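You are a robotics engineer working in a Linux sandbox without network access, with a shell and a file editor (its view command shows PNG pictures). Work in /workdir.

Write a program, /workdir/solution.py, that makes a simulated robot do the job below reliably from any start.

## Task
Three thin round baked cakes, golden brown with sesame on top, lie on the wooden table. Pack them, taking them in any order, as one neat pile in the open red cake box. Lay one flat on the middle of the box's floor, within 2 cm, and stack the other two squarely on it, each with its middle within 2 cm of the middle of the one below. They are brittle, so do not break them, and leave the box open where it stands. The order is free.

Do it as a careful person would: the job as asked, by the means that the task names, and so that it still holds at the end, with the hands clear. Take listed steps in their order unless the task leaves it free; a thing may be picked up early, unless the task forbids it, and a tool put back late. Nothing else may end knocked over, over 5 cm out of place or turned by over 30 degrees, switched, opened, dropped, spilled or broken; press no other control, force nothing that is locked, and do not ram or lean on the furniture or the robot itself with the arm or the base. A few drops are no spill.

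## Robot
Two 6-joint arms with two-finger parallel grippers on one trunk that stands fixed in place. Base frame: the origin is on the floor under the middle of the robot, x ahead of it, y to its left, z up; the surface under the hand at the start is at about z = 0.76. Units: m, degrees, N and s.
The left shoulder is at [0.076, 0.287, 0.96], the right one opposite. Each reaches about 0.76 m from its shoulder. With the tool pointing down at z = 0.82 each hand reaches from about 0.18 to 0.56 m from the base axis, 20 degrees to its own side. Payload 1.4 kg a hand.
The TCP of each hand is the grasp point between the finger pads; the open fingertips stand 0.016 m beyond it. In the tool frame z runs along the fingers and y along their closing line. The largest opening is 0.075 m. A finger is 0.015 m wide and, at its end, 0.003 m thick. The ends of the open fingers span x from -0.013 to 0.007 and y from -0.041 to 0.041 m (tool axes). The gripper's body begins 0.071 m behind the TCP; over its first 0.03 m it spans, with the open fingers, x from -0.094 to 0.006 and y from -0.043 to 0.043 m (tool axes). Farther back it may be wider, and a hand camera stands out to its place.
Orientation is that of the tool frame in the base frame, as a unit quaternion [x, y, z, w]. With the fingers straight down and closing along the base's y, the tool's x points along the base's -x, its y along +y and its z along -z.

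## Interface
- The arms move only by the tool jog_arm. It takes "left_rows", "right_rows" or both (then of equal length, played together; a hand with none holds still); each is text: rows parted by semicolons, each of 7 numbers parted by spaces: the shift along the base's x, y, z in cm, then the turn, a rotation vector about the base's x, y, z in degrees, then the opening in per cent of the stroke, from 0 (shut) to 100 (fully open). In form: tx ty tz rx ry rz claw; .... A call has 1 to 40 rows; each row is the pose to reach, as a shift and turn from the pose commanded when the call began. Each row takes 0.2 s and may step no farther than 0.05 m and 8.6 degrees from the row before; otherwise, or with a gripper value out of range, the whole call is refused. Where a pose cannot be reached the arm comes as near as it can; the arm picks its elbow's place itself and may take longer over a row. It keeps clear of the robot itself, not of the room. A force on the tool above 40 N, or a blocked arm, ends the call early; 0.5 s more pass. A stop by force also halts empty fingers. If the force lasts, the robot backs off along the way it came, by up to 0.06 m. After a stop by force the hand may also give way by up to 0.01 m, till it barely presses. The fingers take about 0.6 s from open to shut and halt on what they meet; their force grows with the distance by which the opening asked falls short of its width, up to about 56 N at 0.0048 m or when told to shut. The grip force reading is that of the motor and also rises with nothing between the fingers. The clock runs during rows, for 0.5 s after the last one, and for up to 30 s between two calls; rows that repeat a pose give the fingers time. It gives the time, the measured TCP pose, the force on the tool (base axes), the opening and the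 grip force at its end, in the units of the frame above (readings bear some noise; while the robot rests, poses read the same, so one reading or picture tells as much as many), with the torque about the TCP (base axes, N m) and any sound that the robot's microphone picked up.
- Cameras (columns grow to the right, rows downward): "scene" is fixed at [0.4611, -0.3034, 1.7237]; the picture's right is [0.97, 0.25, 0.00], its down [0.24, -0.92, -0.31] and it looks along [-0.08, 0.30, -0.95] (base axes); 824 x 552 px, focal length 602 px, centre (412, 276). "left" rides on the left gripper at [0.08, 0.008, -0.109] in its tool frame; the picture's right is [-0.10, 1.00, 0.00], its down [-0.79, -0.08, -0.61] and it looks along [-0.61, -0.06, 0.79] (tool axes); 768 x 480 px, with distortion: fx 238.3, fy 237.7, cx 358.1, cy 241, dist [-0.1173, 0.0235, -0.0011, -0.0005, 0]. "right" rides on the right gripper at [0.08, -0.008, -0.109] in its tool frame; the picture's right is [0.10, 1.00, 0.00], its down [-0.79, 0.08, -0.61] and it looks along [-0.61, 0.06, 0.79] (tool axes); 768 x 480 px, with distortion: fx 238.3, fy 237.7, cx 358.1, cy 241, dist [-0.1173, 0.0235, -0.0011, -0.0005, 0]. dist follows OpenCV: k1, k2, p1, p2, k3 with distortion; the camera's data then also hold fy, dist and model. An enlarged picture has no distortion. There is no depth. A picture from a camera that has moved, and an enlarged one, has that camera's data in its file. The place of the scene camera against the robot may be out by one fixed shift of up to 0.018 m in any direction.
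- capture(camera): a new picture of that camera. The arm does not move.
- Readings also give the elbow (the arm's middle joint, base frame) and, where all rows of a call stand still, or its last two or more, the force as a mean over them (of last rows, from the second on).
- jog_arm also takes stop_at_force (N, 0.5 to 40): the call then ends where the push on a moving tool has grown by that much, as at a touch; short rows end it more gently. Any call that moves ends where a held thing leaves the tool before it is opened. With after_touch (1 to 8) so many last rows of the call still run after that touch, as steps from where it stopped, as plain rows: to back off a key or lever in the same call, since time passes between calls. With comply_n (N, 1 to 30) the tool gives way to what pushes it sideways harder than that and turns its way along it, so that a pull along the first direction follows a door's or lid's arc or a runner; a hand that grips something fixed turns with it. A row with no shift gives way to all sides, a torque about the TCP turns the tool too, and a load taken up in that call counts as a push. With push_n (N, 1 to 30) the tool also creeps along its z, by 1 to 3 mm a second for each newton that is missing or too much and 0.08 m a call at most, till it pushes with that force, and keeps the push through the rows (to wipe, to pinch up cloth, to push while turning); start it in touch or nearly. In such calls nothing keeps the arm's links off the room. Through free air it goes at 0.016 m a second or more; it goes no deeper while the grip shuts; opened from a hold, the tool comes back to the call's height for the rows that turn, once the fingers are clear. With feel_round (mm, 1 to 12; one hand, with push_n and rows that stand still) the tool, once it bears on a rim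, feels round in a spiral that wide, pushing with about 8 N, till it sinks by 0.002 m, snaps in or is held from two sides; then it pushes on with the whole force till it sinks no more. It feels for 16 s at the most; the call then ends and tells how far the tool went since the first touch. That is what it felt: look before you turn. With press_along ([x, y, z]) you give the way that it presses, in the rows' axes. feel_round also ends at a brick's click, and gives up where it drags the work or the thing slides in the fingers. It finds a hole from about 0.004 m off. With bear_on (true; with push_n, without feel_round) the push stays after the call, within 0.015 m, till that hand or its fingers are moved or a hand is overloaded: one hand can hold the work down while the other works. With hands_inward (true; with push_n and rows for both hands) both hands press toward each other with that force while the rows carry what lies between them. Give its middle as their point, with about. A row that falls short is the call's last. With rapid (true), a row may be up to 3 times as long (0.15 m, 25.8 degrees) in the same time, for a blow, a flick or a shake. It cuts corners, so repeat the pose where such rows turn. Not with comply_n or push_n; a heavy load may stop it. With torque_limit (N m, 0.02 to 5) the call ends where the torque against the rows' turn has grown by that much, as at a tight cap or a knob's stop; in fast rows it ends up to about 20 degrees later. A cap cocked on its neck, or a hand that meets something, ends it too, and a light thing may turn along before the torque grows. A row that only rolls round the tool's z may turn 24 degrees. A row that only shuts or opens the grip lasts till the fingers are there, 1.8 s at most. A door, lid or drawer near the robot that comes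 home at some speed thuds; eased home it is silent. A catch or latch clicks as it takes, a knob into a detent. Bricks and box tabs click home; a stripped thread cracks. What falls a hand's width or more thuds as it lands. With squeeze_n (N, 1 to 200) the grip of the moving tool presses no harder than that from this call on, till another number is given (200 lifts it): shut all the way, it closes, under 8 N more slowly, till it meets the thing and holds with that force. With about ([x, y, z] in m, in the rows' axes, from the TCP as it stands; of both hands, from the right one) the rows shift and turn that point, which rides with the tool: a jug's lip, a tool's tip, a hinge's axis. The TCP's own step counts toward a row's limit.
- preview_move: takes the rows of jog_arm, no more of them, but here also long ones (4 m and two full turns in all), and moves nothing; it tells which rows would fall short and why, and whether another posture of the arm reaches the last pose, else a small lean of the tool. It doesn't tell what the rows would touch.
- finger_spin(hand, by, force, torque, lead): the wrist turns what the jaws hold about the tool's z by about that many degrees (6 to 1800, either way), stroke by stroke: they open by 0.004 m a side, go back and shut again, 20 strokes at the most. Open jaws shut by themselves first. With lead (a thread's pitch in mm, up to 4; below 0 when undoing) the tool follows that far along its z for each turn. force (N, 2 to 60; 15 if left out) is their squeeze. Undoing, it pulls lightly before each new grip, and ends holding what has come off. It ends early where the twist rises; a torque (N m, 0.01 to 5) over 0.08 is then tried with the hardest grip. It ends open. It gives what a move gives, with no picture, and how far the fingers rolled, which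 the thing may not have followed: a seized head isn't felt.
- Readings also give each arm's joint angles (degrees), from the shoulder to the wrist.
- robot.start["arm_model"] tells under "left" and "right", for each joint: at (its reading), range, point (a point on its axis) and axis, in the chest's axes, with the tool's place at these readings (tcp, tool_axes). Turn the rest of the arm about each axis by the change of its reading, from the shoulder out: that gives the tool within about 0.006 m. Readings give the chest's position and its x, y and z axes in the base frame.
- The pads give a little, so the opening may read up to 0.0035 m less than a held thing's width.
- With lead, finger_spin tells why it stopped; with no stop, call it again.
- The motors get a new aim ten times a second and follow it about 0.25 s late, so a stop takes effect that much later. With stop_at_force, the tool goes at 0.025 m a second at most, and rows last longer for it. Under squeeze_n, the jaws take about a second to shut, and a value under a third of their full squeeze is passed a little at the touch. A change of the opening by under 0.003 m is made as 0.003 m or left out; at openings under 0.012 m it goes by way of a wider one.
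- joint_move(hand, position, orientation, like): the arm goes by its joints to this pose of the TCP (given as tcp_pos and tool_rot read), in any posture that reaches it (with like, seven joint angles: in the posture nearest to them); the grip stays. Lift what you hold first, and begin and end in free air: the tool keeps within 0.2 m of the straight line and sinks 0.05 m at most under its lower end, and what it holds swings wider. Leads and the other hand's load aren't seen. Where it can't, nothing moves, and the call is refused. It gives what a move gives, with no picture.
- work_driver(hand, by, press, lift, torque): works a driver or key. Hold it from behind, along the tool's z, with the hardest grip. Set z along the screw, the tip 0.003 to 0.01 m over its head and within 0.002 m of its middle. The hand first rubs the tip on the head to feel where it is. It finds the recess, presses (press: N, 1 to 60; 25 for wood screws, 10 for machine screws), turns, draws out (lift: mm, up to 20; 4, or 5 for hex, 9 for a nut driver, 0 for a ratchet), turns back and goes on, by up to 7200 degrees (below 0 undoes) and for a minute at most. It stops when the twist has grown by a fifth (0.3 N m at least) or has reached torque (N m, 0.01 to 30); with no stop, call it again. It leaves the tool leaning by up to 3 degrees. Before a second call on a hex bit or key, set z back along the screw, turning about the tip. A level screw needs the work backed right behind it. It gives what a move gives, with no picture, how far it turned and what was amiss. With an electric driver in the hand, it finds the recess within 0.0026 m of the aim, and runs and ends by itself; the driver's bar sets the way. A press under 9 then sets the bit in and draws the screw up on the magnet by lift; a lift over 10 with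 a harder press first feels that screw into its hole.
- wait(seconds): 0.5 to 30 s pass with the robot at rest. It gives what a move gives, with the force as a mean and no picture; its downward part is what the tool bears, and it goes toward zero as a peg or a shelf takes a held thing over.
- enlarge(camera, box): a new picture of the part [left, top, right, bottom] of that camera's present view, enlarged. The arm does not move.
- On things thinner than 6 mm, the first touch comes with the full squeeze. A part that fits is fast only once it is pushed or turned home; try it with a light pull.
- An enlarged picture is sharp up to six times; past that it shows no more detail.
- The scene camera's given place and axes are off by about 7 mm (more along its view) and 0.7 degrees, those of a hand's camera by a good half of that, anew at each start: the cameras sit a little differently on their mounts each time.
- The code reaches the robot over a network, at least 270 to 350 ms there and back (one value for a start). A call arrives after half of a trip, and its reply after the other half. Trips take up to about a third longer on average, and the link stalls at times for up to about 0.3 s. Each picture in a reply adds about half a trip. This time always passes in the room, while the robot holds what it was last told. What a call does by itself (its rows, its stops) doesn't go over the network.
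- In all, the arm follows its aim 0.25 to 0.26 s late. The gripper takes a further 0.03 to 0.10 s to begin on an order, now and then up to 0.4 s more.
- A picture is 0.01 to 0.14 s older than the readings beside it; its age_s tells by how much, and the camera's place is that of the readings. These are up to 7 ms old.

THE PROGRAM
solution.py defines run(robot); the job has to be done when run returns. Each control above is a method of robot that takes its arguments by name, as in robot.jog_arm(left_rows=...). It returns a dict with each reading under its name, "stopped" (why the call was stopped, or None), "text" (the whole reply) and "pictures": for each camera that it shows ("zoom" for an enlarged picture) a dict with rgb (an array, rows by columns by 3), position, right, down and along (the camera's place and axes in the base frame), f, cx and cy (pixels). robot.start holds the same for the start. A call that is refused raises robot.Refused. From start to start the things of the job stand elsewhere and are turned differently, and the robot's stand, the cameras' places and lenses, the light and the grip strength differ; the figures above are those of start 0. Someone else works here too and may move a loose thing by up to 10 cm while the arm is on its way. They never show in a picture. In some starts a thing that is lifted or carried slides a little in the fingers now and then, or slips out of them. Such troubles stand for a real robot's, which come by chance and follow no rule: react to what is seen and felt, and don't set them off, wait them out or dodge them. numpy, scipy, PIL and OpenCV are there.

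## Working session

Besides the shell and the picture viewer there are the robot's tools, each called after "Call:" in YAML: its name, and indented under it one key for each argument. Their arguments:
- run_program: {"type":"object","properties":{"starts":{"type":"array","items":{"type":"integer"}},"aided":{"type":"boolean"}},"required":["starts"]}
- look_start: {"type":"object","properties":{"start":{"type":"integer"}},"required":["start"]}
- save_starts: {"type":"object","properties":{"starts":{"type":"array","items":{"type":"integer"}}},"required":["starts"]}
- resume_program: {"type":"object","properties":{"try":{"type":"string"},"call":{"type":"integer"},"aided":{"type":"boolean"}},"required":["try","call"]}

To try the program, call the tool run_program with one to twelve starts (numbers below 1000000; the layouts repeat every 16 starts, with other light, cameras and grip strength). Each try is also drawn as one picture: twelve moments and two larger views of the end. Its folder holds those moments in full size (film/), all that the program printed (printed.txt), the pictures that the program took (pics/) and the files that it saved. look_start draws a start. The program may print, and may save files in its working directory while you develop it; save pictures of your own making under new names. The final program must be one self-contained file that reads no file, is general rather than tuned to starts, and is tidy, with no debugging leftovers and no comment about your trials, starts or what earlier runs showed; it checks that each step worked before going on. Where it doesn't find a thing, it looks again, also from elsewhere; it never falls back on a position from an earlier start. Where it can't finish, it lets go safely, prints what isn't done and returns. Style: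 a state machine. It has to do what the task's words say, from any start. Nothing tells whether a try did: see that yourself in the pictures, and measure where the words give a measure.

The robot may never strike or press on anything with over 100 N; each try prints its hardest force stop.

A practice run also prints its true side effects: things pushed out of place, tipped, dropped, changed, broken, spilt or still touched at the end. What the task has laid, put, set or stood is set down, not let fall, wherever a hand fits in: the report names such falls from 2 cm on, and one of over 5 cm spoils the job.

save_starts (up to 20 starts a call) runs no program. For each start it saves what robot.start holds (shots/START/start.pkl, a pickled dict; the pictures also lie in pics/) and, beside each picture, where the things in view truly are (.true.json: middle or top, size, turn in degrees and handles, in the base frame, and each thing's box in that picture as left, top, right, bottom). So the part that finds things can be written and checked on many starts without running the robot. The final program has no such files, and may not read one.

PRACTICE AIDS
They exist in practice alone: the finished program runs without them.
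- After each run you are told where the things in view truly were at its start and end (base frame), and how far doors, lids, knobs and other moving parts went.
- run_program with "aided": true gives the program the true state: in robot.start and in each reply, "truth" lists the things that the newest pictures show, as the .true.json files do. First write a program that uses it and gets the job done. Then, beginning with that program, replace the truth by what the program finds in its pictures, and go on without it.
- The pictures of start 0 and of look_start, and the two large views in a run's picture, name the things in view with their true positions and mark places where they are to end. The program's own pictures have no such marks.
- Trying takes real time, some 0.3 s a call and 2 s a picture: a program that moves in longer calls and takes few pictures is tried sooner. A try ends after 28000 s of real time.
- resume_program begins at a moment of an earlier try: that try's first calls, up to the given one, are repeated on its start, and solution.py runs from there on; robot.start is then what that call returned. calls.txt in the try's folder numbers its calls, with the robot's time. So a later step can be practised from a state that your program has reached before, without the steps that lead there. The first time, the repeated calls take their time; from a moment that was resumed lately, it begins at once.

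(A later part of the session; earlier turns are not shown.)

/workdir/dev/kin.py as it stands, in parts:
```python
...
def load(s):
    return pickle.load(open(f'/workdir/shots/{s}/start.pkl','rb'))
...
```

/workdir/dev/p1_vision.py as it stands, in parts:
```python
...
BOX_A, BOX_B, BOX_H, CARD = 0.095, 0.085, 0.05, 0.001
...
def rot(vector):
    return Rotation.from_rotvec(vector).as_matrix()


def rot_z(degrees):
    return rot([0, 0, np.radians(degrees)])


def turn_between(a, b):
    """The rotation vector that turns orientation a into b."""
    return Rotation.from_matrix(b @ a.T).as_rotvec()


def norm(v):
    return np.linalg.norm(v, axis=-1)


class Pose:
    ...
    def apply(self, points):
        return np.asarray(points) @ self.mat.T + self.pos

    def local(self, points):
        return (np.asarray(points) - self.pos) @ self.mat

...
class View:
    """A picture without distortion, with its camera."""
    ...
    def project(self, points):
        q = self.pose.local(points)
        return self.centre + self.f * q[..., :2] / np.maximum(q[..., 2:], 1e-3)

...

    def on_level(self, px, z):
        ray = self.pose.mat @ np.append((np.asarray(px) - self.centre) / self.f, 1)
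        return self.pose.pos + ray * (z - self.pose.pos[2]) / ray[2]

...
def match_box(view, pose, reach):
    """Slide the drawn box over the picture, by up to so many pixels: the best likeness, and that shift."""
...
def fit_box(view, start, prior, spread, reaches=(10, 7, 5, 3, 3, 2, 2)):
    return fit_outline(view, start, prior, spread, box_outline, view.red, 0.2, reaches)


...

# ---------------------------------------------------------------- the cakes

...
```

Call:
run_program:
  starts: [0,15,9]
  aided: true

```text
start 0: the program ran to its end; ended at 164 s after 122 calls; force stops 0; side effects: none; picture: runs/008_start0/film.png
truly, at the start (base frame, m): baked cake middle [0.354, 0.189, 0.768], turned -10.0 degrees; cake box top [0.581, 0.028, 0.761], turned -149.0 degrees; baked cake middle [0.357, 0.083, 0.768], turned -22.0 degrees; baked cake middle [0.359, -0.318, 0.768], turned -102.0 degrees; cake box lid middle [0.631, -0.056, 0.903], turned to 98.1 degrees (shut 0.0, open 105.0); cake box middle [0.581, 0.028, 0.785], turned -149.0 degrees
truly, at the end (base frame, m): baked cake middle [0.354, 0.189, 0.768], turned -10.0 degrees; cake box top [0.581, 0.028, 0.761], turned -149.0 degrees; baked cake middle [0.357, 0.083, 0.768], turned -22.0 degrees; baked cake middle [0.359, -0.318, 0.768], turned -102.0 degrees
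truly, parts that move: cake box lid turns from 0 (shut) to 105 (open) degrees: 98.1 at the start, 98.1 to 98.1 on the way, 98.1 at the end
[0.4, 0.3, 3.0] w 0.075 0.1  
  t126.0 r n2 read [0.3534 0.1894 0.8208] lag [-0.5  3.   8.7] [ 0.7 -0.5  0.2] F [2.1, 3.4, 0.2] w 0.075 0.0  
  t129.1 r n9 read [0.3554 0.1892 0.824 ] lag [1.4 0.2 4. ] [ 0.4 -0.2  0.4] F [-3.2, -8.5, -1.2] w 0.075 0.0  
  t130.4 r n2 read [0.3546 0.1895 0.8217] lag [2.  0.7 5.7] [ 0.8 -0.1  0.3] F [-1.7, -6.6, -0.6] w 0.075 0.1  
  t131.7 r n2 read [0.3542 0.1889 0.8195] lag [2.2 0.6 5.2] [0.7 0.2 0.3] F [-1.7, -4.4, 0.7] w 0.075 0.0  
skip [0.354 0.189 0.87 ] -0.06913821954337063
  t135.6 r n12 read [ 0.4145 -0.0777  0.9212] lag [2.7 0.9 1.2] [ 0.3 -0.2 -0.2] F [0.9, 1.7, -0.4] w 0.075 0.1  
  t136.8 r n2 read [ 0.4101 -0.0793  0.9177] lag [ 1.1  0.1 -1.1] [ 0.   0.1 -0.2] F [4.8, 3.5, -0.3] w 0.075 0.1  
  t138.1 r n2 read [ 0.4096 -0.0802  0.9175] lag [-1.1 -1.5 -3.6] [-0.2  0.4 -0.1] F [2.3, 1.4, -0.9] w 0.075 0.0  
  t139.4 r n2 read [ 0.4107 -0.0795  0.9187] lag [-2.1 -2.4 -4.9] [-0.4  0.5 -0.2] F [1.1, -0.4, -1.1] w 0.075 0.0  
  t140.7 r n2 read [ 0.412  -0.0778  0.9209] lag [-1.9 -1.7 -4. ] [-0.4  0.3 -0.1] F [-1.2, -1.4, -1.7] w 0.075 0.0  
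  t142.9 r n4 read [ 0.4788 -0.0362  0.9244] lag [-0.7 -0.3  4.4] [ 0.5 -0.7  0.1] F [-5.6, -3.8, -0.6] w 0.075 0.0  
  t144.1 r n2 read [ 0.4786 -0.0356  0.9189] lag [-1.5  0.1  3.3] [ 0.2 -0.3  0.1] F [-3.5, -2.5, -0.9] w 0.075 0.1  
  t146.2 r n3 read [ 0.5265 -0.0051  0.8818] lag [-3.7 -1.1  1.8] [-0.1  0.2  0.1] F [-2.2, -1.1, 0.9] w 0.075 0.0  
  t147.4 r n2 read [ 0.5303 -0.0033  0.8796] lag [-3.7 -0.5  1.4] [-0.2  0.4  0.1] F [-4.9, -2.1, 0.3] w 0.075 0.1  
  t149.2 r n2 read [0.5636 0.0181 0.8648] lag [-0.5  0.8  4.8] [ 0.5 -0.7 -0. ] F [-10.0, -5.1, -0.5] w 0.075 0.0  
  t150.5 r n2 read [0.5639 0.0179 0.8609] lag [-0.7  1.3  5.7] [ 0.3 -0.5 -0.1] F [-4.8, -2.3, 0.8] w 0.075 0.0  
  t153.7 r n9 read [ 0.3988 -0.0881  0.9406] lag [4.  1.1 0.6] [ 0.2 -0.4  0. ] F [4.1, 1.3, 1.0] w 0.075 0.1  
  t154.9 r n2 read [ 0.3943 -0.0901  0.9385] lag [ 3.4  0.2 -0.9] [ 0.4 -0.5  0.1] F [4.3, 0.7, -0.1] w 0.075 0.1  
  t156.2 r n2 read [ 0.3903 -0.092   0.9358] lag [-1.1 -2.5 -5.1] [-0.3  0.3  0.1] F [0.5, -0.4, -2.2] w 0.075 0.1  
  t157.4 r n2 read [ 0.3938 -0.0899  0.9416] lag [-2.1 -3.2 -3.5] [-0.5  0.4  0.1] F [-1.1, -1.9, -1.5] w 0.075 0.1  
  t158.8 r n2 read [ 0.3943 -0.0891  0.9418] lag [-2.6 -3.1 -1.7] [-0.5  0.5  0.3] F [-1.5, -1.7, -0.3] w 0.075 0.0  
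  t164.0 r n19 read [ 0.2714 -0.5191  0.9993] lag [ 1.4  0.9 -0.7] [ 0.3 -0.7  0.2] F [-1.6, 3.5, -3.3] w 0.075 0.0

start 15: the program ran to its end; ended at 179 s after 129 calls; force stops 0; side effects: none; picture: runs/008_start15/film.png
truly, at the start (base frame, m): baked cake middle [0.336, 0.041, 0.768], turned -75.0 degrees; cake box top [0.613, -0.016, 0.761], turned -32.0 degrees; baked cake middle [0.377, -0.12, 0.768], turned 75.0 degrees; baked cake middle [0.483, -0.283, 0.768], turned -125.0 degrees; cake box middle [0.613, -0.016, 0.785], turned -32.0 degrees; cake box lid middle [0.665, 0.067, 0.903], turned to 98.1 degrees (shut 0.0, open 105.0)
truly, at the end (base frame, m): baked cake middle [0.336, 0.041, 0.768], turned -75.0 degrees; cake box top [0.613, -0.016, 0.761], turned -32.0 degrees; baked cake middle [0.377, -0.12, 0.768], turned 75.0 degrees; baked cake middle [0.483, -0.283, 0.768], turned -125.0 degrees; dough log middle [0.613, 0.56, 0.775]; dough log middle [0.607, 0.631, 0.776]; dough tray middle [0.632, 0.464, 0.776], turned 6.0 degrees
truly, parts that move: cake box lid turns from 0 (shut) to 105 (open) degrees: 98.1 at the start, 98.1 to 98.1 on the way, 98.1 at the end
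lag [0.7 2.  5.2] [ 0.2 -0.8  0.1] F [0.5, 0.5, 2.6] w 0.075 0.0  
  t140.9 r n6 read [0.3357 0.0408 0.8227] lag [-0.3 -0.2  2.7] [ 0.4 -0.3  0.5] F [-0.9, -2.1, 0.8] w 0.075 0.1  
  t142.2 r n2 read [0.3354 0.0395 0.8193] lag [-0.9 -1.7  2. ] [ 0.3 -0.2  0.3] F [-1.3, -3.9, 1.5] w 0.075 0.0  
  t143.4 r n2 read [0.3366 0.0417 0.8193] lag [-0.3 -1.   1.3] [ 0.4 -0.1 -0.1] F [-1.3, -4.2, 0.8] w 0.075 0.0  
  t146.1 r n6 read [0.3341 0.0417 0.871 ] lag [-1.9  0.7  1. ] [0.4 0.3 0.4] F [-2.5, -5.0, -0.7] w 0.075 0.1  
  t147.4 r n2 read [0.3363 0.0403 0.8706] lag [-1.6  0.   1.6] [0.3 0.1 0.6] F [-3.1, -5.6, -1.1] w 0.075 0.0  
  t150.5 r n8 read [ 0.4352 -0.1074  0.9157] lag [ 0.1 -0.  -4.3] [-0.2  0.7 -0.3] F [1.2, 1.6, -0.8] w 0.075 0.0  
  t151.8 r n2 read [ 0.436  -0.1072  0.9202] lag [ 1.   0.1 -4.1] [-0.3  0.7 -0.3] F [1.6, 1.3, -0.3] w 0.075 0.0  
  t154.2 r n4 read [ 0.5064 -0.0715  0.9231] lag [ 0.2 -0.7  3.1] [ 0.3 -0.7 -0.1] F [-5.8, -2.0, -0.4] w 0.075 0.1  
  t155.4 r n2 read [ 0.5059 -0.0713  0.9195] lag [-0.2 -1.2  2.6] [ 0.1 -0.5 -0. ] F [-4.1, -2.5, -0.6] w 0.075 0.0  
  t157.7 r n3 read [ 0.558  -0.0446  0.8828] lag [-1.6 -1.2  2.8] [-0.1 -0.  -0. ] F [-9.4, -5.3, -0.6] w 0.075 0.1  
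  t159.1 r n2 read [ 0.5587 -0.0436  0.8782] lag [-2.5 -1.4  1. ] [-0.4  0.3 -0. ] F [-4.6, -2.9, 0.1] w 0.075 0.1  
  t160.5 r n2 read [ 0.5588 -0.0439  0.8783] lag [-3.4 -1.9 -0.7] [-0.7  0.5 -0. ] F [-4.8, -2.7, 0.3] w 0.075 0.1  
  t161.7 r n2 read [ 0.5608 -0.0428  0.8798] lag [-2.2 -1.3 -0.9] [-0.4  0.3  0.1] F [-3.0, -1.8, 0.0] w 0.075 0.1  
  t163.7 r n2 read [ 0.5952 -0.0241  0.8641] lag [-0.   1.   4.1] [ 0.3 -0.6  0. ] F [-9.7, -5.8, 0.1] w 0.075 0.0  
  t164.9 r n2 read [ 0.5954 -0.0249  0.8595] lag [0.2 1.3 3.6] [ 0.3 -0.6  0. ] F [-10.9, -5.9, 0.0] w 0.075 0.0  
  t168.2 r n9 read [ 0.4207 -0.1143  0.9393] lag [ 3.4  2.2 -0.7] [ 0.3 -0.5 -0.1] F [4.9, 2.0, 0.4] w 0.075 0.0  
  t169.5 r n2 read [ 0.4161 -0.1172  0.9385] lag [ 2.2  1.5 -2.2] [ 0.1 -0.1 -0.1] F [2.4, 1.5, -0.4] w 0.075 0.0  
  t170.8 r n2 read [ 0.4149 -0.1181  0.9383] lag [-0.2 -0.1 -3.9] [-0.2  0.6 -0.2] F [1.7, 1.9, -1.1] w 0.075 0.0  
  t172.1 r n2 read [ 0.4159 -0.1174  0.939 ] lag [-1.6 -1.1 -4.9] [-0.3  0.9 -0.2] F [0.8, 0.4, -0.2] w 0.075 0.0  
  t173.3 r n2 read [ 0.4166 -0.1172  0.9394] lag [-2.2 -1.8 -5.5] [-0.6  1.1  0.1] F [-2.3, -0.6, -1.9] w 0.075 0.1  
  t178.7 r n18 read [ 0.2692 -0.5178  1.0013] lag [-0.8  2.2  1.3] [ 0.3 -0.4  0.2] F [1.4, -0.5, 0.8] w 0.075 0.0

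start 9: the program ran to its end; ended at 204 s after 145 calls; force stops 0; side effects: none; picture: runs/008_start9/film.png
truly, at the start (base frame, m): baked cake middle [0.355, 0.094, 0.768], turned 178.0 degrees; cake box top [0.674, -0.018, 0.761], turned -85.0 degrees; baked cake middle [0.474, 0.112, 0.768], turned -21.0 degrees; baked cake middle [0.424, -0.181, 0.768], turned -45.0 degrees; cake box middle [0.674, -0.018, 0.785], turned -85.0 degrees
truly, at the end (base frame, m): baked cake middle [0.355, 0.094, 0.768], turned 178.0 degrees; cake box top [0.674, -0.018, 0.761], turned -85.0 degrees; baked cake middle [0.474, 0.112, 0.768], turned -21.0 degrees; baked cake middle [0.384, -0.252, 0.768], turned -47.0 degrees
truly, parts that move: cake box lid turns from 0 (shut) to 105 (open) degrees: 98.1 at the start, 98.1 to 98.1 on the way, 98.1 at the end
, 2.2] w 0.075 0.0  
  t165.0 r n2 read [0.4728 0.1122 0.8191] lag [-0.1  2.5  8.3] [ 0.4 -0.4  0.1] F [0.5, 0.5, 1.3] w 0.075 0.1  
  t166.3 r n2 read [0.4734 0.1114 0.8183] lag [-0.7  1.9  6.6] [ 0.4 -0.5  0. ] F [-3.4, -2.3, 1.9] w 0.075 0.1  
  t167.7 r n2 read [0.4734 0.1114 0.8185] lag [-1.3  1.3  5.1] [ 0.5 -0.5 -0. ] F [-4.0, -4.0, 0.3] w 0.075 0.1  
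  t169.0 r n2 read [0.4743 0.112  0.8201] lag [-1.   1.3  5.2] [ 0.5 -0.6 -0.1] F [-4.3, -3.4, 0.7] w 0.075 0.1  
  t171.9 r n7 read [0.4752 0.1117 0.8251] lag [ 1.2 -0.3  5.1] [0.6 0.1 0.3] F [-4.8, -7.8, 1.1] w 0.075 0.1  
  t173.2 r n2 read [0.4735 0.1117 0.8194] lag [ 0.7 -0.6  4.5] [0.5 0.1 0. ] F [-6.1, -8.0, 1.6] w 0.075 0.1  
skip [0.474 0.112 0.87 ] -0.05174321825700767
  t176.7 r n10 read [ 0.495  -0.0987  0.9175] lag [ 2.7  2.8 -2.5] [-0.2 -0.1 -0.4] F [6.3, 4.2, -1.5] w 0.075 0.0  
  t178.0 r n2 read [ 0.4926 -0.1007  0.9199] lag [ 3.1  3.6 -2.6] [-0.  -0.1 -0.4] F [4.3, 2.4, -0.5] w 0.075 0.0  
  t180.3 r n4 read [ 0.5647 -0.0676  0.9253] lag [-0.3  0.5  5.3] [ 0.5 -0.7  0.2] F [-8.0, -2.4, -0.8] w 0.075 0.1  
  t181.6 r n2 read [ 0.5649 -0.0686  0.9189] lag [-0.3 -0.   4.2] [ 0.2 -0.6  0. ] F [-5.0, -1.9, -0.7] w 0.075 0.1  
  t183.7 r n3 read [ 0.6218 -0.0451  0.8864] lag [ 2.3 -2.1  6.4] [ 0.2 -1.  -0.2] F [-12.4, -6.4, -1.5] w 0.075 0.0  
  t185.0 r n2 read [ 0.62   -0.0425  0.8812] lag [ 2.8 -1.5  7.6] [ 0.3 -0.9 -0.2] F [-5.9, -3.8, 0.2] w 0.075 0.0  
  t186.8 r n2 read [ 0.6587 -0.0301  0.8682] lag [ 2.9 -3.8  8.2] [ 0.2 -0.7 -0.1] F [-11.1, -5.3, -1.0] w 0.075 0.0  
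  t188.3 r n2 read [ 0.6553 -0.0246  0.8591] lag [ 2.3 -2.   7.3] [ 0.1 -0.6 -0.1] F [-10.5, -4.5, 1.1] w 0.075 0.1  
  t189.6 r n2 read [ 0.6553 -0.0251  0.859 ] lag [ 1.8 -0.8  6.3] [-0.  -0.6 -0.1] F [-4.3, -2.0, -0.2] w 0.075 0.0  
  t190.9 r n2 read [ 0.6554 -0.0258  0.8599] lag [ 1.4 -0.2  6.2] [-0.1 -0.4 -0.1] F [-7.9, -3.2, -0.2] w 0.075 0.1  
  t194.2 r n9 read [ 0.4736 -0.1062  0.936 ] lag [-0.5  3.6 -4. ] [-0.1  1.  -0.2] F [7.1, 4.0, 1.9] w 0.075 0.1  
  t195.5 r n2 read [ 0.4735 -0.1114  0.9389] lag [-1.1  2.1 -5.1] [-0.1  0.8 -0.1] F [5.6, 1.9, 1.0] w 0.075 0.0  
  t196.8 r n2 read [ 0.4734 -0.1112  0.9388] lag [-1.7  0.7 -6.3] [-0.1  0.7  0.1] F [1.1, 0.5, -1.8] w 0.075 0.0  
  t198.1 r n2 read [ 0.4737 -0.1106  0.9402] lag [-2.1 -0.1 -6.1] [-0.5  0.5  0. ] F [-0.4, -0.5, -1.7] w 0.075 0.0  
  t203.5 r n19 read [ 0.2708 -0.5183  1.0003] lag [0.8 1.7 0.3] [-0.1 -0.4  0. ] F [-2.9, 4.2, -3.1] w 0.075 0.1
```

```bash
cd /workdir/dev; python3 - <<'EOF'
s=open('p1_vision.py').read()
a=s.index('# ---------------------------------------------------------------- the cakes')
new='''def refind_box(view, expected, reach=60):
    """The box as a hand's camera sees it near where it is expected, and the share of its outline that fits."""
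    spread = np.array([0.03, 0.03, 0.03, 0.1, 0.1, 0.1])
    eye, best = view.pose.pos, (expected, 0.0)
    for scale in (1.0, 0.88, 1.13):
        pose = Pose(eye + scale * (expected.pos - eye), expected.mat)
        _, shift = match_box(view, pose, reach)
        px = np.clip(view.project(pose.apply([0, 0, BOX_H])), 0, view.size)
        before, after = view.ray(px), view.ray(px + shift)
        turn = rot(np.cross(before, after))
        pose = Pose(eye + turn @ (pose.pos - eye), turn @ pose.mat)
        best = max(best, fit_box(view, pose, expected, spread, (24, 16, 10, 7, 5, 3, 3, 2, 2)), key=lambda fit: fit[1])
        if best[1] > 0.7:
            break
    return best


'''
s=s[:a]+new+s[a:]
s=s.replace('''    def on_level(self, px, z):
        ray = self.pose.mat @ np.append((np.asarray(px) - self.centre) / self.f, 1)
''','''    def ray(self, px):
        ray = self.pose.mat @ np.append((np.asarray(px) - self.centre) / self.f, 1)
        return ray / norm(ray)

    def on_level(self, px, z):
        ray = self.ray(px)
''')
open('p1_vision.py','w').write(s)
EOF
cat > t11.py <<'EOF'
from p1_vision import *
import pickle,sys
np.set_printoptions(precision=1,suppress=True,linewidth=200)
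for run in sys.argv[1:]:
    start,data=pickle.load(open(f'../runs/{run}/data.pkl','rb'))
    tr=start['truth']; tr=tr['things'] if isinstance(tr,dict) else tr
    th=[t for t in tr if t['name']=='cake box' and 'top' in t][0]; box=Pose([*th['top'][:2],0.76],rot_z(th['yaw']))
    out=[]
    for side,o,pic in data:
        v=View(pic); b,sh=refind_box(v,box)
        read=Pose(o[side+'_tcp_pos'],Rotation.from_quat(o[side+'_tool_rot']).as_matrix())
        true=Pose(box.apply(b.local(read.pos)),box.mat@b.mat.T@read.mat)
        e=np.degrees(turn_between(read.mat,true.mat))
        out.append((side,o,true.pos,true.mat,sh))
        if run==sys.argv[1]: print(side[0],np.round(read.pos*100).astype(int),np.round(np.array(o[side+'_joint angles'])[[0,1,3,4,5,6]]).astype(int),'sh %.2f'%sh,'dp',1000*(true.pos-read.pos),'w',e,'tool',e@read.mat)
    pickle.dump((start['arm_model'],out),open(f'err_{run}.pkl','wb'))
EOF
python3 t11.py 008_start15 008_start0 008_start9
```

```text
l [34  4 93] [ 43  -4 129   9  90   0] sh 0.82 dp [ 11.6  18.1 -10.8] w [5.4 3.2 0.1] tool [-1.3  6.   1.2]
l [34  4 87] [ 43   4 137  -6  90   0] sh 0.79 dp [  9.2  15.8 -17.8] w [4.9 1.5 0.1] tool [-1.9  4.5  1.7]
l [34  4 82] [ 43  14 141 -20  90   0] sh 0.74 dp [ 10.   15.9 -16.7] w [5.1 1.7 0.3] tool [-2.   4.7  1.6]
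l [34  4 82] [ 48  14 140 -16 104  15] sh 0.69 dp [ 10.4  18.4 -14.2] w [5.3 1.6 0.6] tool [-3.3  3.8  2.4]
l [34  4 87] [ 49  12 121  18 110  32] sh 0.71 dp [ 3.9 24.5 -1.5] w [ 5.9  2.9 -0.7] tool [-3.9  4.   3.6]
l [ 38 -12  93] [53 28 90 17 90  0] sh 0.83 dp [ 12.4  19.8 -15.1] w [5.3 1.6 0.2] tool [-1.5  5.2  1.2]
l [ 38 -12  87] [53 32 98  4 90  0] sh 0.83 dp [ 10.5  19.5 -14.1] w [ 5.2  1.7 -0.2] tool [-1.2  5.2  1.4]
l [ 38 -12  82] [ 53  38 102  -5  90   0] sh 1.00 dp [  9.4  19.  -15.2] w [ 5.6  1.4 -0. ] tool [-1.6  5.3  1.6]
l [ 38 -12  82] [ 60  43  90  12 120  36] sh 0.67 dp [ 11.2  21.5 -11.2] w [ 6.   0.8 -0.1] tool [-3.9  2.2  4. ]
l [ 38 -12  87] [ 59  66  28  81 125  82] sh 0.61 dp [-3.2 23.6  3.3] w [ 4.9  2.2 -1. ] tool [-3.9  0.   3.9]
l [44  8 92] [ 30  10 117   8  90   0] sh 0.74 dp [  6.   10.6 -12.2] w [ 4.7  4.1 -0. ] tool [-1.4  5.9  1.4]
l [51  4 92] [30 27 94 14 90  0] sh 0.72 dp [  6.4  11.6 -13.5] w [4.4 4.  0.1] tool [-1.4  5.7  1.2]
l [56  1 88] [30 42 79 14 90  0] sh 0.76 dp [  5.2  13.1 -14.9] w [4.3 3.5 0.4] tool [-1.7  5.2  1.2]
l [60 -1 86] [30 54 63 18 90  0] sh 0.62 dp [  1.7  13.9 -16.5] w [4.5 3.8 0.9] tool [-2.1  5.6  0.8]
l [42  9 94] [ 30   4 119  12  90   0] sh 0.77 dp [  6.8  11.5 -11.5] w [4.6 4.1 0.1] tool [-1.5  5.9  1.3]
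r [ 48 -28  93] [  2   6 119  10  90   0] sh 0.83 dp [ 1.8 -6.4  2.8] w [ 0.   2.3 -1.6] tool [1.  2.3 1.2]
r [ 48 -28  87] [  2  13 126  -4  90   0] sh 0.87 dp [-1.4 -4.  -4.7] w [ 0.6  0.8 -2.2] tool [1.1 0.8 2. ]
r [ 48 -28  82] [  2  21 131 -17  90   0] sh 0.90 dp [ 0.3 -5.2 -5.2] w [ 0.8  1.2 -1.9] tool [0.8 1.1 2. ]
r [ 48 -28  82] [ -5  23 125  -6  64 -29] sh 0.78 dp [ 0.5 -4.7 -5.8] w [ 1.   1.9 -1.6] tool [-0.2  1.   2.4]
r [ 48 -28  87] [ -5  28  96  42  58 -65] sh 0.80 dp [  3.9 -11.7   7.4] w [-1.7  3.  -1. ] tool [-1.   2.9  2. ]
r [ 38 -12  93] [ 30  -6 131  10  90   0] sh 0.90 dp [-0.9 -4.7  3.5] w [-1.   2.6 -2.1] tool [1.2 2.8 1.7]
r [ 38 -12  87] [ 30   1 140  -6  90   0] sh 0.85 dp [-4.4 -6.7  1.8] w [-1.   2.2 -2. ] tool [1.3 2.4 1.6]
r [ 38 -12  82] [ 30  11 145 -21  90   0] sh 0.77 dp [ 1.9 -3.8 -9. ] w [ 0.2  0.8 -1.9] tool [1.  0.6 1.8]
r [ 38 -12  82] [ 30  11 145 -21  92   2] sh 0.79 dp [ 0.5 -3.6 -8.6] w [ 0.2  0.8 -2.2] tool [1.2 0.7 1.9]
r [ 38 -12  87] [ 31   6 128  11  94   6] sh 0.69 dp [-6.2 -8.2  5. ] w [-1.6  2.4 -1.9] tool [1.5 2.8 1.3]
r [34  4 93] [ 51  10 115  10  90   0] sh 0.78 dp [ 3.3 -1.8 -3.2] w [-1.3  2.1 -2.3] tool [1.  2.4 2.2]
r [34  4 87] [ 51  16 123  -3  90   0] sh 0.70 dp [ 2.  -2.5 -5.6] w [-1.2  1.6 -2. ] tool [1.1 1.9 1.8]
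r [34  4 82] [ 51  24 126 -15  90   0] sh 0.76 dp [ 2.9 -4.  -8.7] w [-1.1  1.2 -1.8] tool [1.1 1.6 1.4]
r [34  4 82] [ 58  26 120  -4 116  30] sh 0.65 dp [ 0.2 -8.7 -7.3] w [-0.2  0.6 -1.2] tool [0.9 0.7 0.8]
r [34  4 87] [ 58  32  91  44 123  66] sh 0.73 dp [-2.4  0.5 -0.7] w [-0.8  1.1 -2.6] tool [2.3 0.9 1.6]
r [ 44 -11  92] [ 27   7 120   8  90   0] sh 0.80 dp [ 0.5 -3.3 -0.2] w [-0.9  2.5 -2.1] tool [1.3 2.6 1.7]
r [51 -7 92] [27 23 99 13 90  0] sh 0.73 dp [ 1.7 -1.6 -5.4] w [-1.   1.7 -2.3] tool [1.7 2.  1.5]
r [56 -4 88] [27 39 85 11 90  0] sh 0.63 dp [ 3.4 -4.7 -7.2] w [-0.3  2.4 -1.4] tool [0.5 2.3 1.6]
r [60 -2 86] [27 50 71 15 90  0] sh 0.58 dp [ 3.  -4.9 -8.8] w [-0.1  2.1 -1.6] tool [0.5 1.9 1.7]
r [ 42 -12  94] [ 27   1 122  12  90   0] sh 0.83 dp [-0.  -3.3  1.2] w [-1.   2.6 -2. ] tool [1.2 2.7 1.6]
```

```bash
cd /workdir; ls; ls dev runs; wc -l dev/*.py; cat dev/p1_vision.py
```

```text
dev
pics
runs
shots
solution.py
start0
dev:
e1.py
err_008_start0.pkl
err_008_start15.pkl
err_008_start9.pkl
kin.py
lib0.py
mont.py
p1_vision.py
p2_motion.py
p9_log.py
t1.py
t10.py
t11.py
t2.py
t3.py
t4.py
t5.py
t6.py
t7.py
t8.py
t9.py
vis.py

runs:
002_start0
003_start0
004_start0
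005_start4
008_start0
008_start15
008_start9
   32 dev/e1.py
   37 dev/kin.py
   21 dev/lib0.py
    9 dev/mont.py
  340 dev/p1_vision.py
  155 dev/p2_motion.py
    9 dev/p9_log.py
   28 dev/t1.py
    7 dev/t10.py
   16 dev/t11.py
   17 dev/t2.py
   19 dev/t3.py
   30 dev/t4.py
   12 dev/t5.py
   19 dev/t6.py
    9 dev/t7.py
   26 dev/t8.py
   22 dev/t9.py
  134 dev/vis.py
  942 total
import numpy as np
import cv2
from scipy import ndimage, optimize
from scipy.spatial.transform import Rotation

TABLE_Z = 0.76

# The cake: radius against height, from its foot to its crown.
CAKE_R, CAKE_H = 0.035, 0.016
CAKE_PROFILE = np.array([(0.0320, 0.0), (0.0342, 0.002), (0.0350, 0.005), (0.0343, 0.008), (0.0319, 0.011),
                         (0.0273, 0.0140), (0.0196, 0.0162), (0.0100, 0.0173)])

# The box, in its own frame: the origin under its middle, the hinge along the +y wall.
BOX_A, BOX_B, BOX_H, CARD = 0.095, 0.085, 0.05, 0.001
LID_LENGTH, LID_ANGLE, FLAP_LENGTH, FLAP_INSET = 0.171, 98.5, 0.02, 0.01


# ---------------------------------------------------------------- geometry

def rot(vector):
    return Rotation.from_rotvec(vector).as_matrix()


def rot_z(degrees):
    return rot([0, 0, np.radians(degrees)])


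def turn_between(a, b):
    """The rotation vector that turns orientation a into b."""
    return Rotation.from_matrix(b @ a.T).as_rotvec()


def norm(v):
    return np.linalg.norm(v, axis=-1)


class Pose:
    def __init__(self, pos, mat=np.eye(3)):
        self.pos, self.mat = np.array(pos, float), np.array(mat, float)

    def apply(self, points):
        return np.asarray(points) @ self.mat.T + self.pos

    def local(self, points):
        return (np.asarray(points) - self.pos) @ self.mat

    def nudged(self, step):
        return Pose(self.pos + step[:3], rot(step[3:]) @ self.mat)

    def shifted(self, shift):
        return Pose(self.pos + shift, self.mat)

    @property
    def heading(self):
        return np.degrees(np.arctan2(self.mat[1, 0], self.mat[0, 0]))

    @property
    def lean(self):
        return np.degrees(np.arccos(np.clip(self.mat[2, 2], -1, 1)))


def rectangle(a, b, z):
    return np.array([[-a, -b, z], [a, -b, z], [a, b, z], [-a, b, z]])


def box_faces():
    foot, rim = rectangle(BOX_A, BOX_B, 0), rectangle(BOX_A, BOX_B, BOX_H)
    walls = [np.array([foot[i - 1], foot[i], rim[i], rim[i - 1]]) for i in range(4)]
    c, s = np.cos(np.radians(LID_ANGLE)), np.sin(np.radians(LID_ANGLE))
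    hinge = np.array([0, BOX_B, BOX_H])
    top = hinge + LID_LENGTH * np.array([0, -c, s])
    tip = top + FLAP_LENGTH * np.array([0, -s, -c])
    wide, narrow = np.array([BOX_A, 0, 0]), np.array([BOX_A - FLAP_INSET, 0, 0])
    lid = np.array([hinge - wide, hinge + wide, top + wide, top - wide])
    flap = np.array([top - narrow, top + narrow, tip + narrow, tip - narrow])
    return walls, [lid, flap]


WALLS, LID = box_faces()
MOUTH = rectangle(BOX_A - CARD, BOX_B - CARD, BOX_H)
FLOOR = rectangle(BOX_A - CARD, BOX_B - CARD, CARD)
CAKE_MESH = np.array([(r * np.cos(a), r * np.sin(a), z) for r, z in CAKE_PROFILE
                      for a in np.linspace(0, 2 * np.pi, 72, endpoint=False)])


# ---------------------------------------------------------------- pictures

class View:
    """A picture without distortion, with its camera."""

    def __init__(self, picture):
        axes = np.array([picture["right"], picture["down"], picture["along"]]).T
        self.pose = Pose(picture["position"], Rotation.from_matrix(axes).as_matrix())
        self.f = picture["f"]
        self.centre = np.array([picture["cx"], picture["cy"]]) - 0.5
        rgb = picture["rgb"]
        if picture.get("dist") is not None:
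            lens = np.array([[self.f, 0, self.centre[0]], [0, picture["fy"], self.centre[1]], [0, 0, 1]])
            self.centre = self.centre + (40, 20)
            flat = np.array([[self.f, 0, self.centre[0]], [0, self.f, self.centre[1]], [0, 0, 1]])
            maps = cv2.initUndistortRectifyMap(lens, np.array(picture["dist"], float), None, flat,
                                               (rgb.shape[1] + 80, rgb.shape[0] + 40), cv2.CV_32FC1)
            rgb = cv2.remap(rgb, *maps, cv2.INTER_LINEAR)
        self.rgb = rgb.astype(np.float32)
        self.size = np.array(rgb.shape[1::-1])
        r, g, b = np.moveaxis(cv2.GaussianBlur(self.rgb, (0, 0), 0.8), -1, 0)
        self.red = np.clip((r - g - 1.2 * np.abs(g - b)) / (r + 10) / 0.6, 0, 1)
        self.gold = np.clip((g - 0.55 * b) / (r + 4), 0.35, 0.7)
        self.warm = (r - b) / (r + 10)
        self.light = np.maximum(r, g)

    def project(self, points):
        q = self.pose.local(points)
        return self.centre + self.f * q[..., :2] / np.maximum(q[..., 2:], 1e-3)

    def shows(self, points, border=4):
        px = self.project(points)
        return (self.pose.local(points)[..., 2] > 0.02) & np.all((px > border) & (px < self.size - border), axis=-1)

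    def ray(self, px):
        ray = self.pose.mat @ np.append((np.asarray(px) - self.centre) / self.f, 1)
        return ray / norm(ray)

    def on_level(self, px, z):
        ray = self.ray(px)
        return self.pose.pos + ray * (z - self.pose.pos[2]) / ray[2]

    def fill(self, faces, scale):
        """A mask of these flat faces, at this scale of the picture."""
        mask = np.zeros((self.size[::-1] * scale).astype(int), np.uint8)
        for face in faces:
            depth = self.pose.local(face)[:, 2] - 0.012
            kept = []
            for i in range(len(face)):
                if depth[i - 1] * depth[i] < 0:
                    kept.append(face[i] + (face[i - 1] - face[i]) * depth[i] / (depth[i] - depth[i - 1]))
                if depth[i] >= 0:
                    kept.append(face[i])
            if len(kept) > 2:
                px = (self.project(np.array(kept)) + 0.5) * scale - 0.5
                cv2.fillConvexPoly(mask, np.round(px * 16).astype(np.int32), 1, shift=4)
        return mask


def sample(image, px):
    px = np.asarray(px, np.float32)
    flat = px.reshape(-1, px.shape[-2], 2)
    values = cv2.remap(image, flat[..., 0], flat[..., 1], cv2.INTER_LINEAR)
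    return values.reshape(px.shape[:-1] + image.shape[2:])


def find_steps(image, px, normal, reach, width):
    """Along each outward normal: how far off the strongest fall of the image lies, and its height."""
    offsets = np.arange(-reach - width, reach + width + 0.01, 0.5)
    k = int(round(2 * width))
    profile = sample(image, px[:, None] + offsets[:, None] * normal[:, None])
    fall = ndimage.correlate1d(profile, np.r_[np.ones(k), 0, -np.ones(k)] / k, axis=1)[:, k:-k]
    offsets = offsets[k:-k]
    best = np.argmax(fall * (1 - 0.3 * (offsets / reach) ** 2), axis=1).clip(1, len(offsets) - 2)
    a, b, c = (fall[np.arange(len(px)), best + d] for d in (-1, 0, 1))
    return offsets[best] + 0.5 * np.clip(0.5 * (c - a) / np.maximum(2 * b - a - c, 1e-6), -1, 1), b


def fit_outline(view, pose, prior, spread, outline, image, least, reaches, grain=1.0):
    """Move a model until its outline lies on the edges of the image. Gives the pose and the share that fits."""
    share = 0.0
    for reach in reaches:
        points, normal = outline(view, pose)
        if len(points) < 20:
            return pose, 0.0
        px = view.project(pose.apply(points))
        shift, height = find_steps(image, px, normal, np.ceil(reach * grain), np.ceil(2 * grain))
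        weight = np.clip(height / least - 0.5, 0, 1)
        slope = np.stack([((view.project(pose.nudged(d * 1e-5).apply(points)) - px) * normal).sum(1) / 1e-5
                          for d in np.eye(6)], 1)
        away = np.r_[pose.pos - prior.pos, turn_between(prior.mat, pose.mat)]
        scale, step = grain * max(0.6, reach / 4), np.zeros(6)
        for _ in range(5):
            w = weight / (1 + ((shift - slope @ step) / scale) ** 2) / (3 * scale) ** 2
            step = np.linalg.solve(slope.T @ (slope * w[:, None]) + np.diag(spread ** -2.0),
                                   slope.T @ (w * shift) - away / spread ** 2)
        pose = pose.nudged(step)
        share = np.mean((weight > 0.3) & (np.abs(shift - slope @ step) < 1.3 * grain))
        fit_outline.last = (points, normal, shift - slope @ step, weight)
    return pose, share


# ---------------------------------------------------------------- the box

def draw_box(view, pose, scale):
    """Masks of the box's red card and of its white floor."""
    def fill(faces):
        return view.fill([pose.apply(face) for face in faces], scale)
    lid = fill(LID)
    floor = fill([MOUTH]) & fill([FLOOR]) & ~lid & (pose.local(view.pose.pos)[2] > BOX_H)
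    return (fill(WALLS + [MOUTH]) | lid) & ~floor, floor


def box_outline(view, pose):
    """Model points where red meets something else, with the normals that lead out of the red."""
    points, ahead = [], []
    for face in WALLS + LID + [MOUTH, FLOOR]:
        for p, q in zip(face, np.roll(face, 1, 0)):
            share = (np.arange(0.002, norm(q - p), 0.004) / norm(q - p))[:, None]
            points.append(p + share * (q - p))
            ahead.append(p + (share + 0.001) * (q - p))
    points = np.vstack(points)
    px = view.project(pose.apply(points))
    along = view.project(pose.apply(np.vstack(ahead))) - px
    normal = along[:, ::-1] * (1, -1) / (norm(along)[:, None] + 1e-12)
    red = draw_box(view, pose, 2)[0].astype(np.float32)
    fall = sample(red, 2 * (px - 0.9 * normal) + 0.5) - sample(red, 2 * (px + 0.9 * normal) + 0.5)
    keep = (np.abs(fall) > 0.8) & view.shows(pose.apply(points))
    return points[keep], (normal * np.sign(fall)[:, None])[keep]


def match_box(view, pose, reach):
    """Slide the drawn box over the picture, by up to so many pixels: the best likeness, and that shift."""
    mask = cv2.GaussianBlur(draw_box(view, pose, 0.5)[0].astype(np.float32), (0, 0), 1)
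    x, y, w, h = cv2.boundingRect(cv2.dilate((mask > 0.1).astype(np.uint8), np.ones((9, 9), np.uint8)))
    if w * h < 100:
        return 0.0, np.zeros(2)
    red = cv2.resize(np.clip(view.red * 2 - 0.6, 0, 1), mask.shape[::-1], interpolation=cv2.INTER_AREA)
    red = np.pad(cv2.GaussianBlur(red, (0, 0), 1), reach // 2)[y:y + h + reach, x:x + w + reach]
    mask = mask[y:y + h, x:x + w]
    common = cv2.matchTemplate(red, mask, cv2.TM_CCORR)
    total = cv2.matchTemplate(red ** 2, np.ones_like(mask), cv2.TM_CCORR) + np.sum(mask ** 2)
    _, likeness, _, at = cv2.minMaxLoc(2 * common / total)
    return likeness, 2.0 * (np.array(at) - reach // 2)


def fit_box(view, start, prior, spread, reaches=(10, 7, 5, 3, 3, 2, 2)):
    return fit_outline(view, start, prior, spread, box_outline, view.red, 0.2, reaches)


def find_box(view):
    """The box in a picture from above, or None."""
    rows, columns = np.nonzero(view.red > 0.7)
    spots = np.array([view.on_level(px, TABLE_Z + BOX_H) for px in zip(columns[::5], rows[::5])]).reshape(-1, 3)
    spots = spots[(spots[:, 0] > 0.25) & (norm(spots[:, :2]) < 1.0)]
    if len(spots) < 40:
        return None
    middle, tries = np.append(np.median(spots[:, :2], axis=0), TABLE_Z), []
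    for heading in range(0, 360, 6):
        pose = Pose(middle, rot_z(heading))
        for reach in (200, 30):
            likeness, shift = match_box(view, pose, reach)
            pose = Pose(view.on_level(view.project(pose.pos) + shift, TABLE_Z), pose.mat)
        tries.append((likeness, heading, pose))
    spread = np.array([0.02, 0.02, 0.015, 0.012, 0.012, 0.15])
    fits = [fit_box(view, pose, pose, spread) for _, _, pose in sorted(tries, reverse=True)[:3]]
    pose, share = max(fits, key=lambda fit: fit[1])
    find_box.last = share, max(tries)[0]
    return pose if share > 0.55 else None


def refind_box(view, expected, reach=60):
    """The box as a hand's camera sees it near where it is expected, and the share of its outline that fits."""
    spread = np.array([0.03, 0.03, 0.03, 0.1, 0.1, 0.1])
    eye, best = view.pose.pos, (expected, 0.0)
    for scale in (1.0, 0.88, 1.13):
        pose = Pose(eye + scale * (expected.pos - eye), expected.mat)
        _, shift = match_box(view, pose, reach)
        px = np.clip(view.project(pose.apply([0, 0, BOX_H])), 0, view.size)
        before, after = view.ray(px), view.ray(px + shift)
        turn = rot(np.cross(before, after))
        pose = Pose(eye + turn @ (pose.pos - eye), turn @ pose.mat)
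        best = max(best, fit_box(view, pose, expected, spread, (24, 16, 10, 7, 5, 3, 3, 2, 2)), key=lambda fit: fit[1])
        if best[1] > 0.7:
            break
    return best


# ---------------------------------------------------------------- the cakes

def cake_outline(view, pose):
    px = view.project(pose.apply(CAKE_MESH))
    hull = cv2.convexHull(px.astype(np.float32), returnPoints=False)[:, 0]
    hull = np.append(hull, hull[0])
    way = np.r_[0, np.cumsum(norm(np.diff(px[hull], axis=0)))]
    at = np.linspace(0, way[-1], 120, endpoint=False)
    points = np.stack([np.interp(at, way, CAKE_MESH[hull, i]) for i in range(3)], 1)
    ring = view.project(pose.apply(points))
    along = np.roll(ring, -1, 0) - np.roll(ring, 1, 0)
    normal = along[:, ::-1] * (1, -1) / (norm(along)[:, None] + 1e-12)
    normal *= np.sign(np.sum(normal * (ring - ring.mean(0))))
    keep = view.shows(pose.apply(points))
    return points[keep], normal[keep]


def circle(radius, z, count=36):
    angle = np.linspace(0, 2 * np.pi, count, endpoint=False)
    return np.stack([radius * np.cos(angle), radius * np.sin(angle), np.full(count, z)], 1)


def fit_cake(view, pose, spread, reaches=(14, 10, 7, 5, 3, 2, 2), prior=None):
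    """Fit a cake to the edges of its golden colour against that of its surroundings."""
    width = 2 * CAKE_R * view.f / max(view.pose.local(pose.pos)[2], 0.05)
    grain = max(0.8, width / 90)
    ground = np.median(sample(view.gold, view.project(pose.apply(circle(1.4 * CAKE_R, 0.004)))))
    r, g, b = np.moveaxis(cv2.GaussianBlur(view.rgb, (0, 0), 0.8 * grain), -1, 0)
    window = int(width / 6) | 1
    image = (g - 0.55 * b - ground * r) / (cv2.blur(cv2.blur(r, (window, window)), (window, window)) + 8)
    fit_cake.image = image
    return fit_outline(view, pose, prior or pose, spread, cake_outline, image, 0.03, reaches, grain)


def sesame(view, pose):
    """How speckled the top of a cake at this pose is, and how warm the colour of its rim."""
    grid = np.mgrid[-0.02:0.0201:0.001, -0.02:0.0201:0.001].transpose(1, 2, 0)
    top = np.dstack([grid, np.full(grid.shape[:2], CAKE_H)])
    blue = np.log(sample(view.rgb, view.project(pose.apply(top)))[..., 2] + 15)
    speckle = cv2.GaussianBlur(blue, (0, 0), 0.7) - cv2.GaussianBlur(blue, (0, 0), 3)
    rim = circle(0.029, 0.012)
    return np.mean(np.abs(speckle[norm(grid) < 0.02])), np.percentile(sample(view.warm, view.project(pose.apply(rim))), 30)


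def find_cakes(view, z, middle, half, spread, most=8):
    """The cakes that lie at about this level within a window of the table, the clearest first."""
    step = 0.002
    grid = np.mgrid[-half[0]:half[0]:step, -half[1]:half[1]:step].transpose(1, 2, 0) + middle[:2]
    points = np.dstack([grid, np.full(grid.shape[:2], z + 0.008)])
    px = view.project(points)
    gold = np.where(view.shows(points), sample(view.gold, px), 0.4).astype(np.float32)
    gold = np.where(sample(view.warm, px) > 0.2, gold, np.minimum(gold, 0.42))
    radius = norm(np.mgrid[-25:26, -25:26].transpose(1, 2, 0)) * step
    inner, outer = (radius > 0.02) & (radius < 0.033), (radius > 0.037) & (radius < 0.048)
    score = cv2.filter2D(gold, -1, (inner / inner.sum() - outer / outer.sum()).astype(np.float32))
    peaks = np.argwhere((score == ndimage.maximum_filter(score, 15)) & (score > 0.015))
    found = []
    for i, j in sorted(peaks.tolist(), key=lambda p: -score[p[0], p[1]])[:most]:
        pose, share = fit_cake(view, Pose([*grid[i, j], z]), spread)
        speckle, warm = sesame(view, pose)
        find_cakes.log.append((pose, share, speckle, warm, score[i, j]))
        if share > 0.55 and speckle > 0.04 and warm > 0.3 and all(norm(pose.pos - p.pos) > 0.02 for p, _ in found):
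            found.append((pose, share))
    return [pose for pose, _ in sorted(found, key=lambda fit: -fit[1])]


find_cakes.log = []
```

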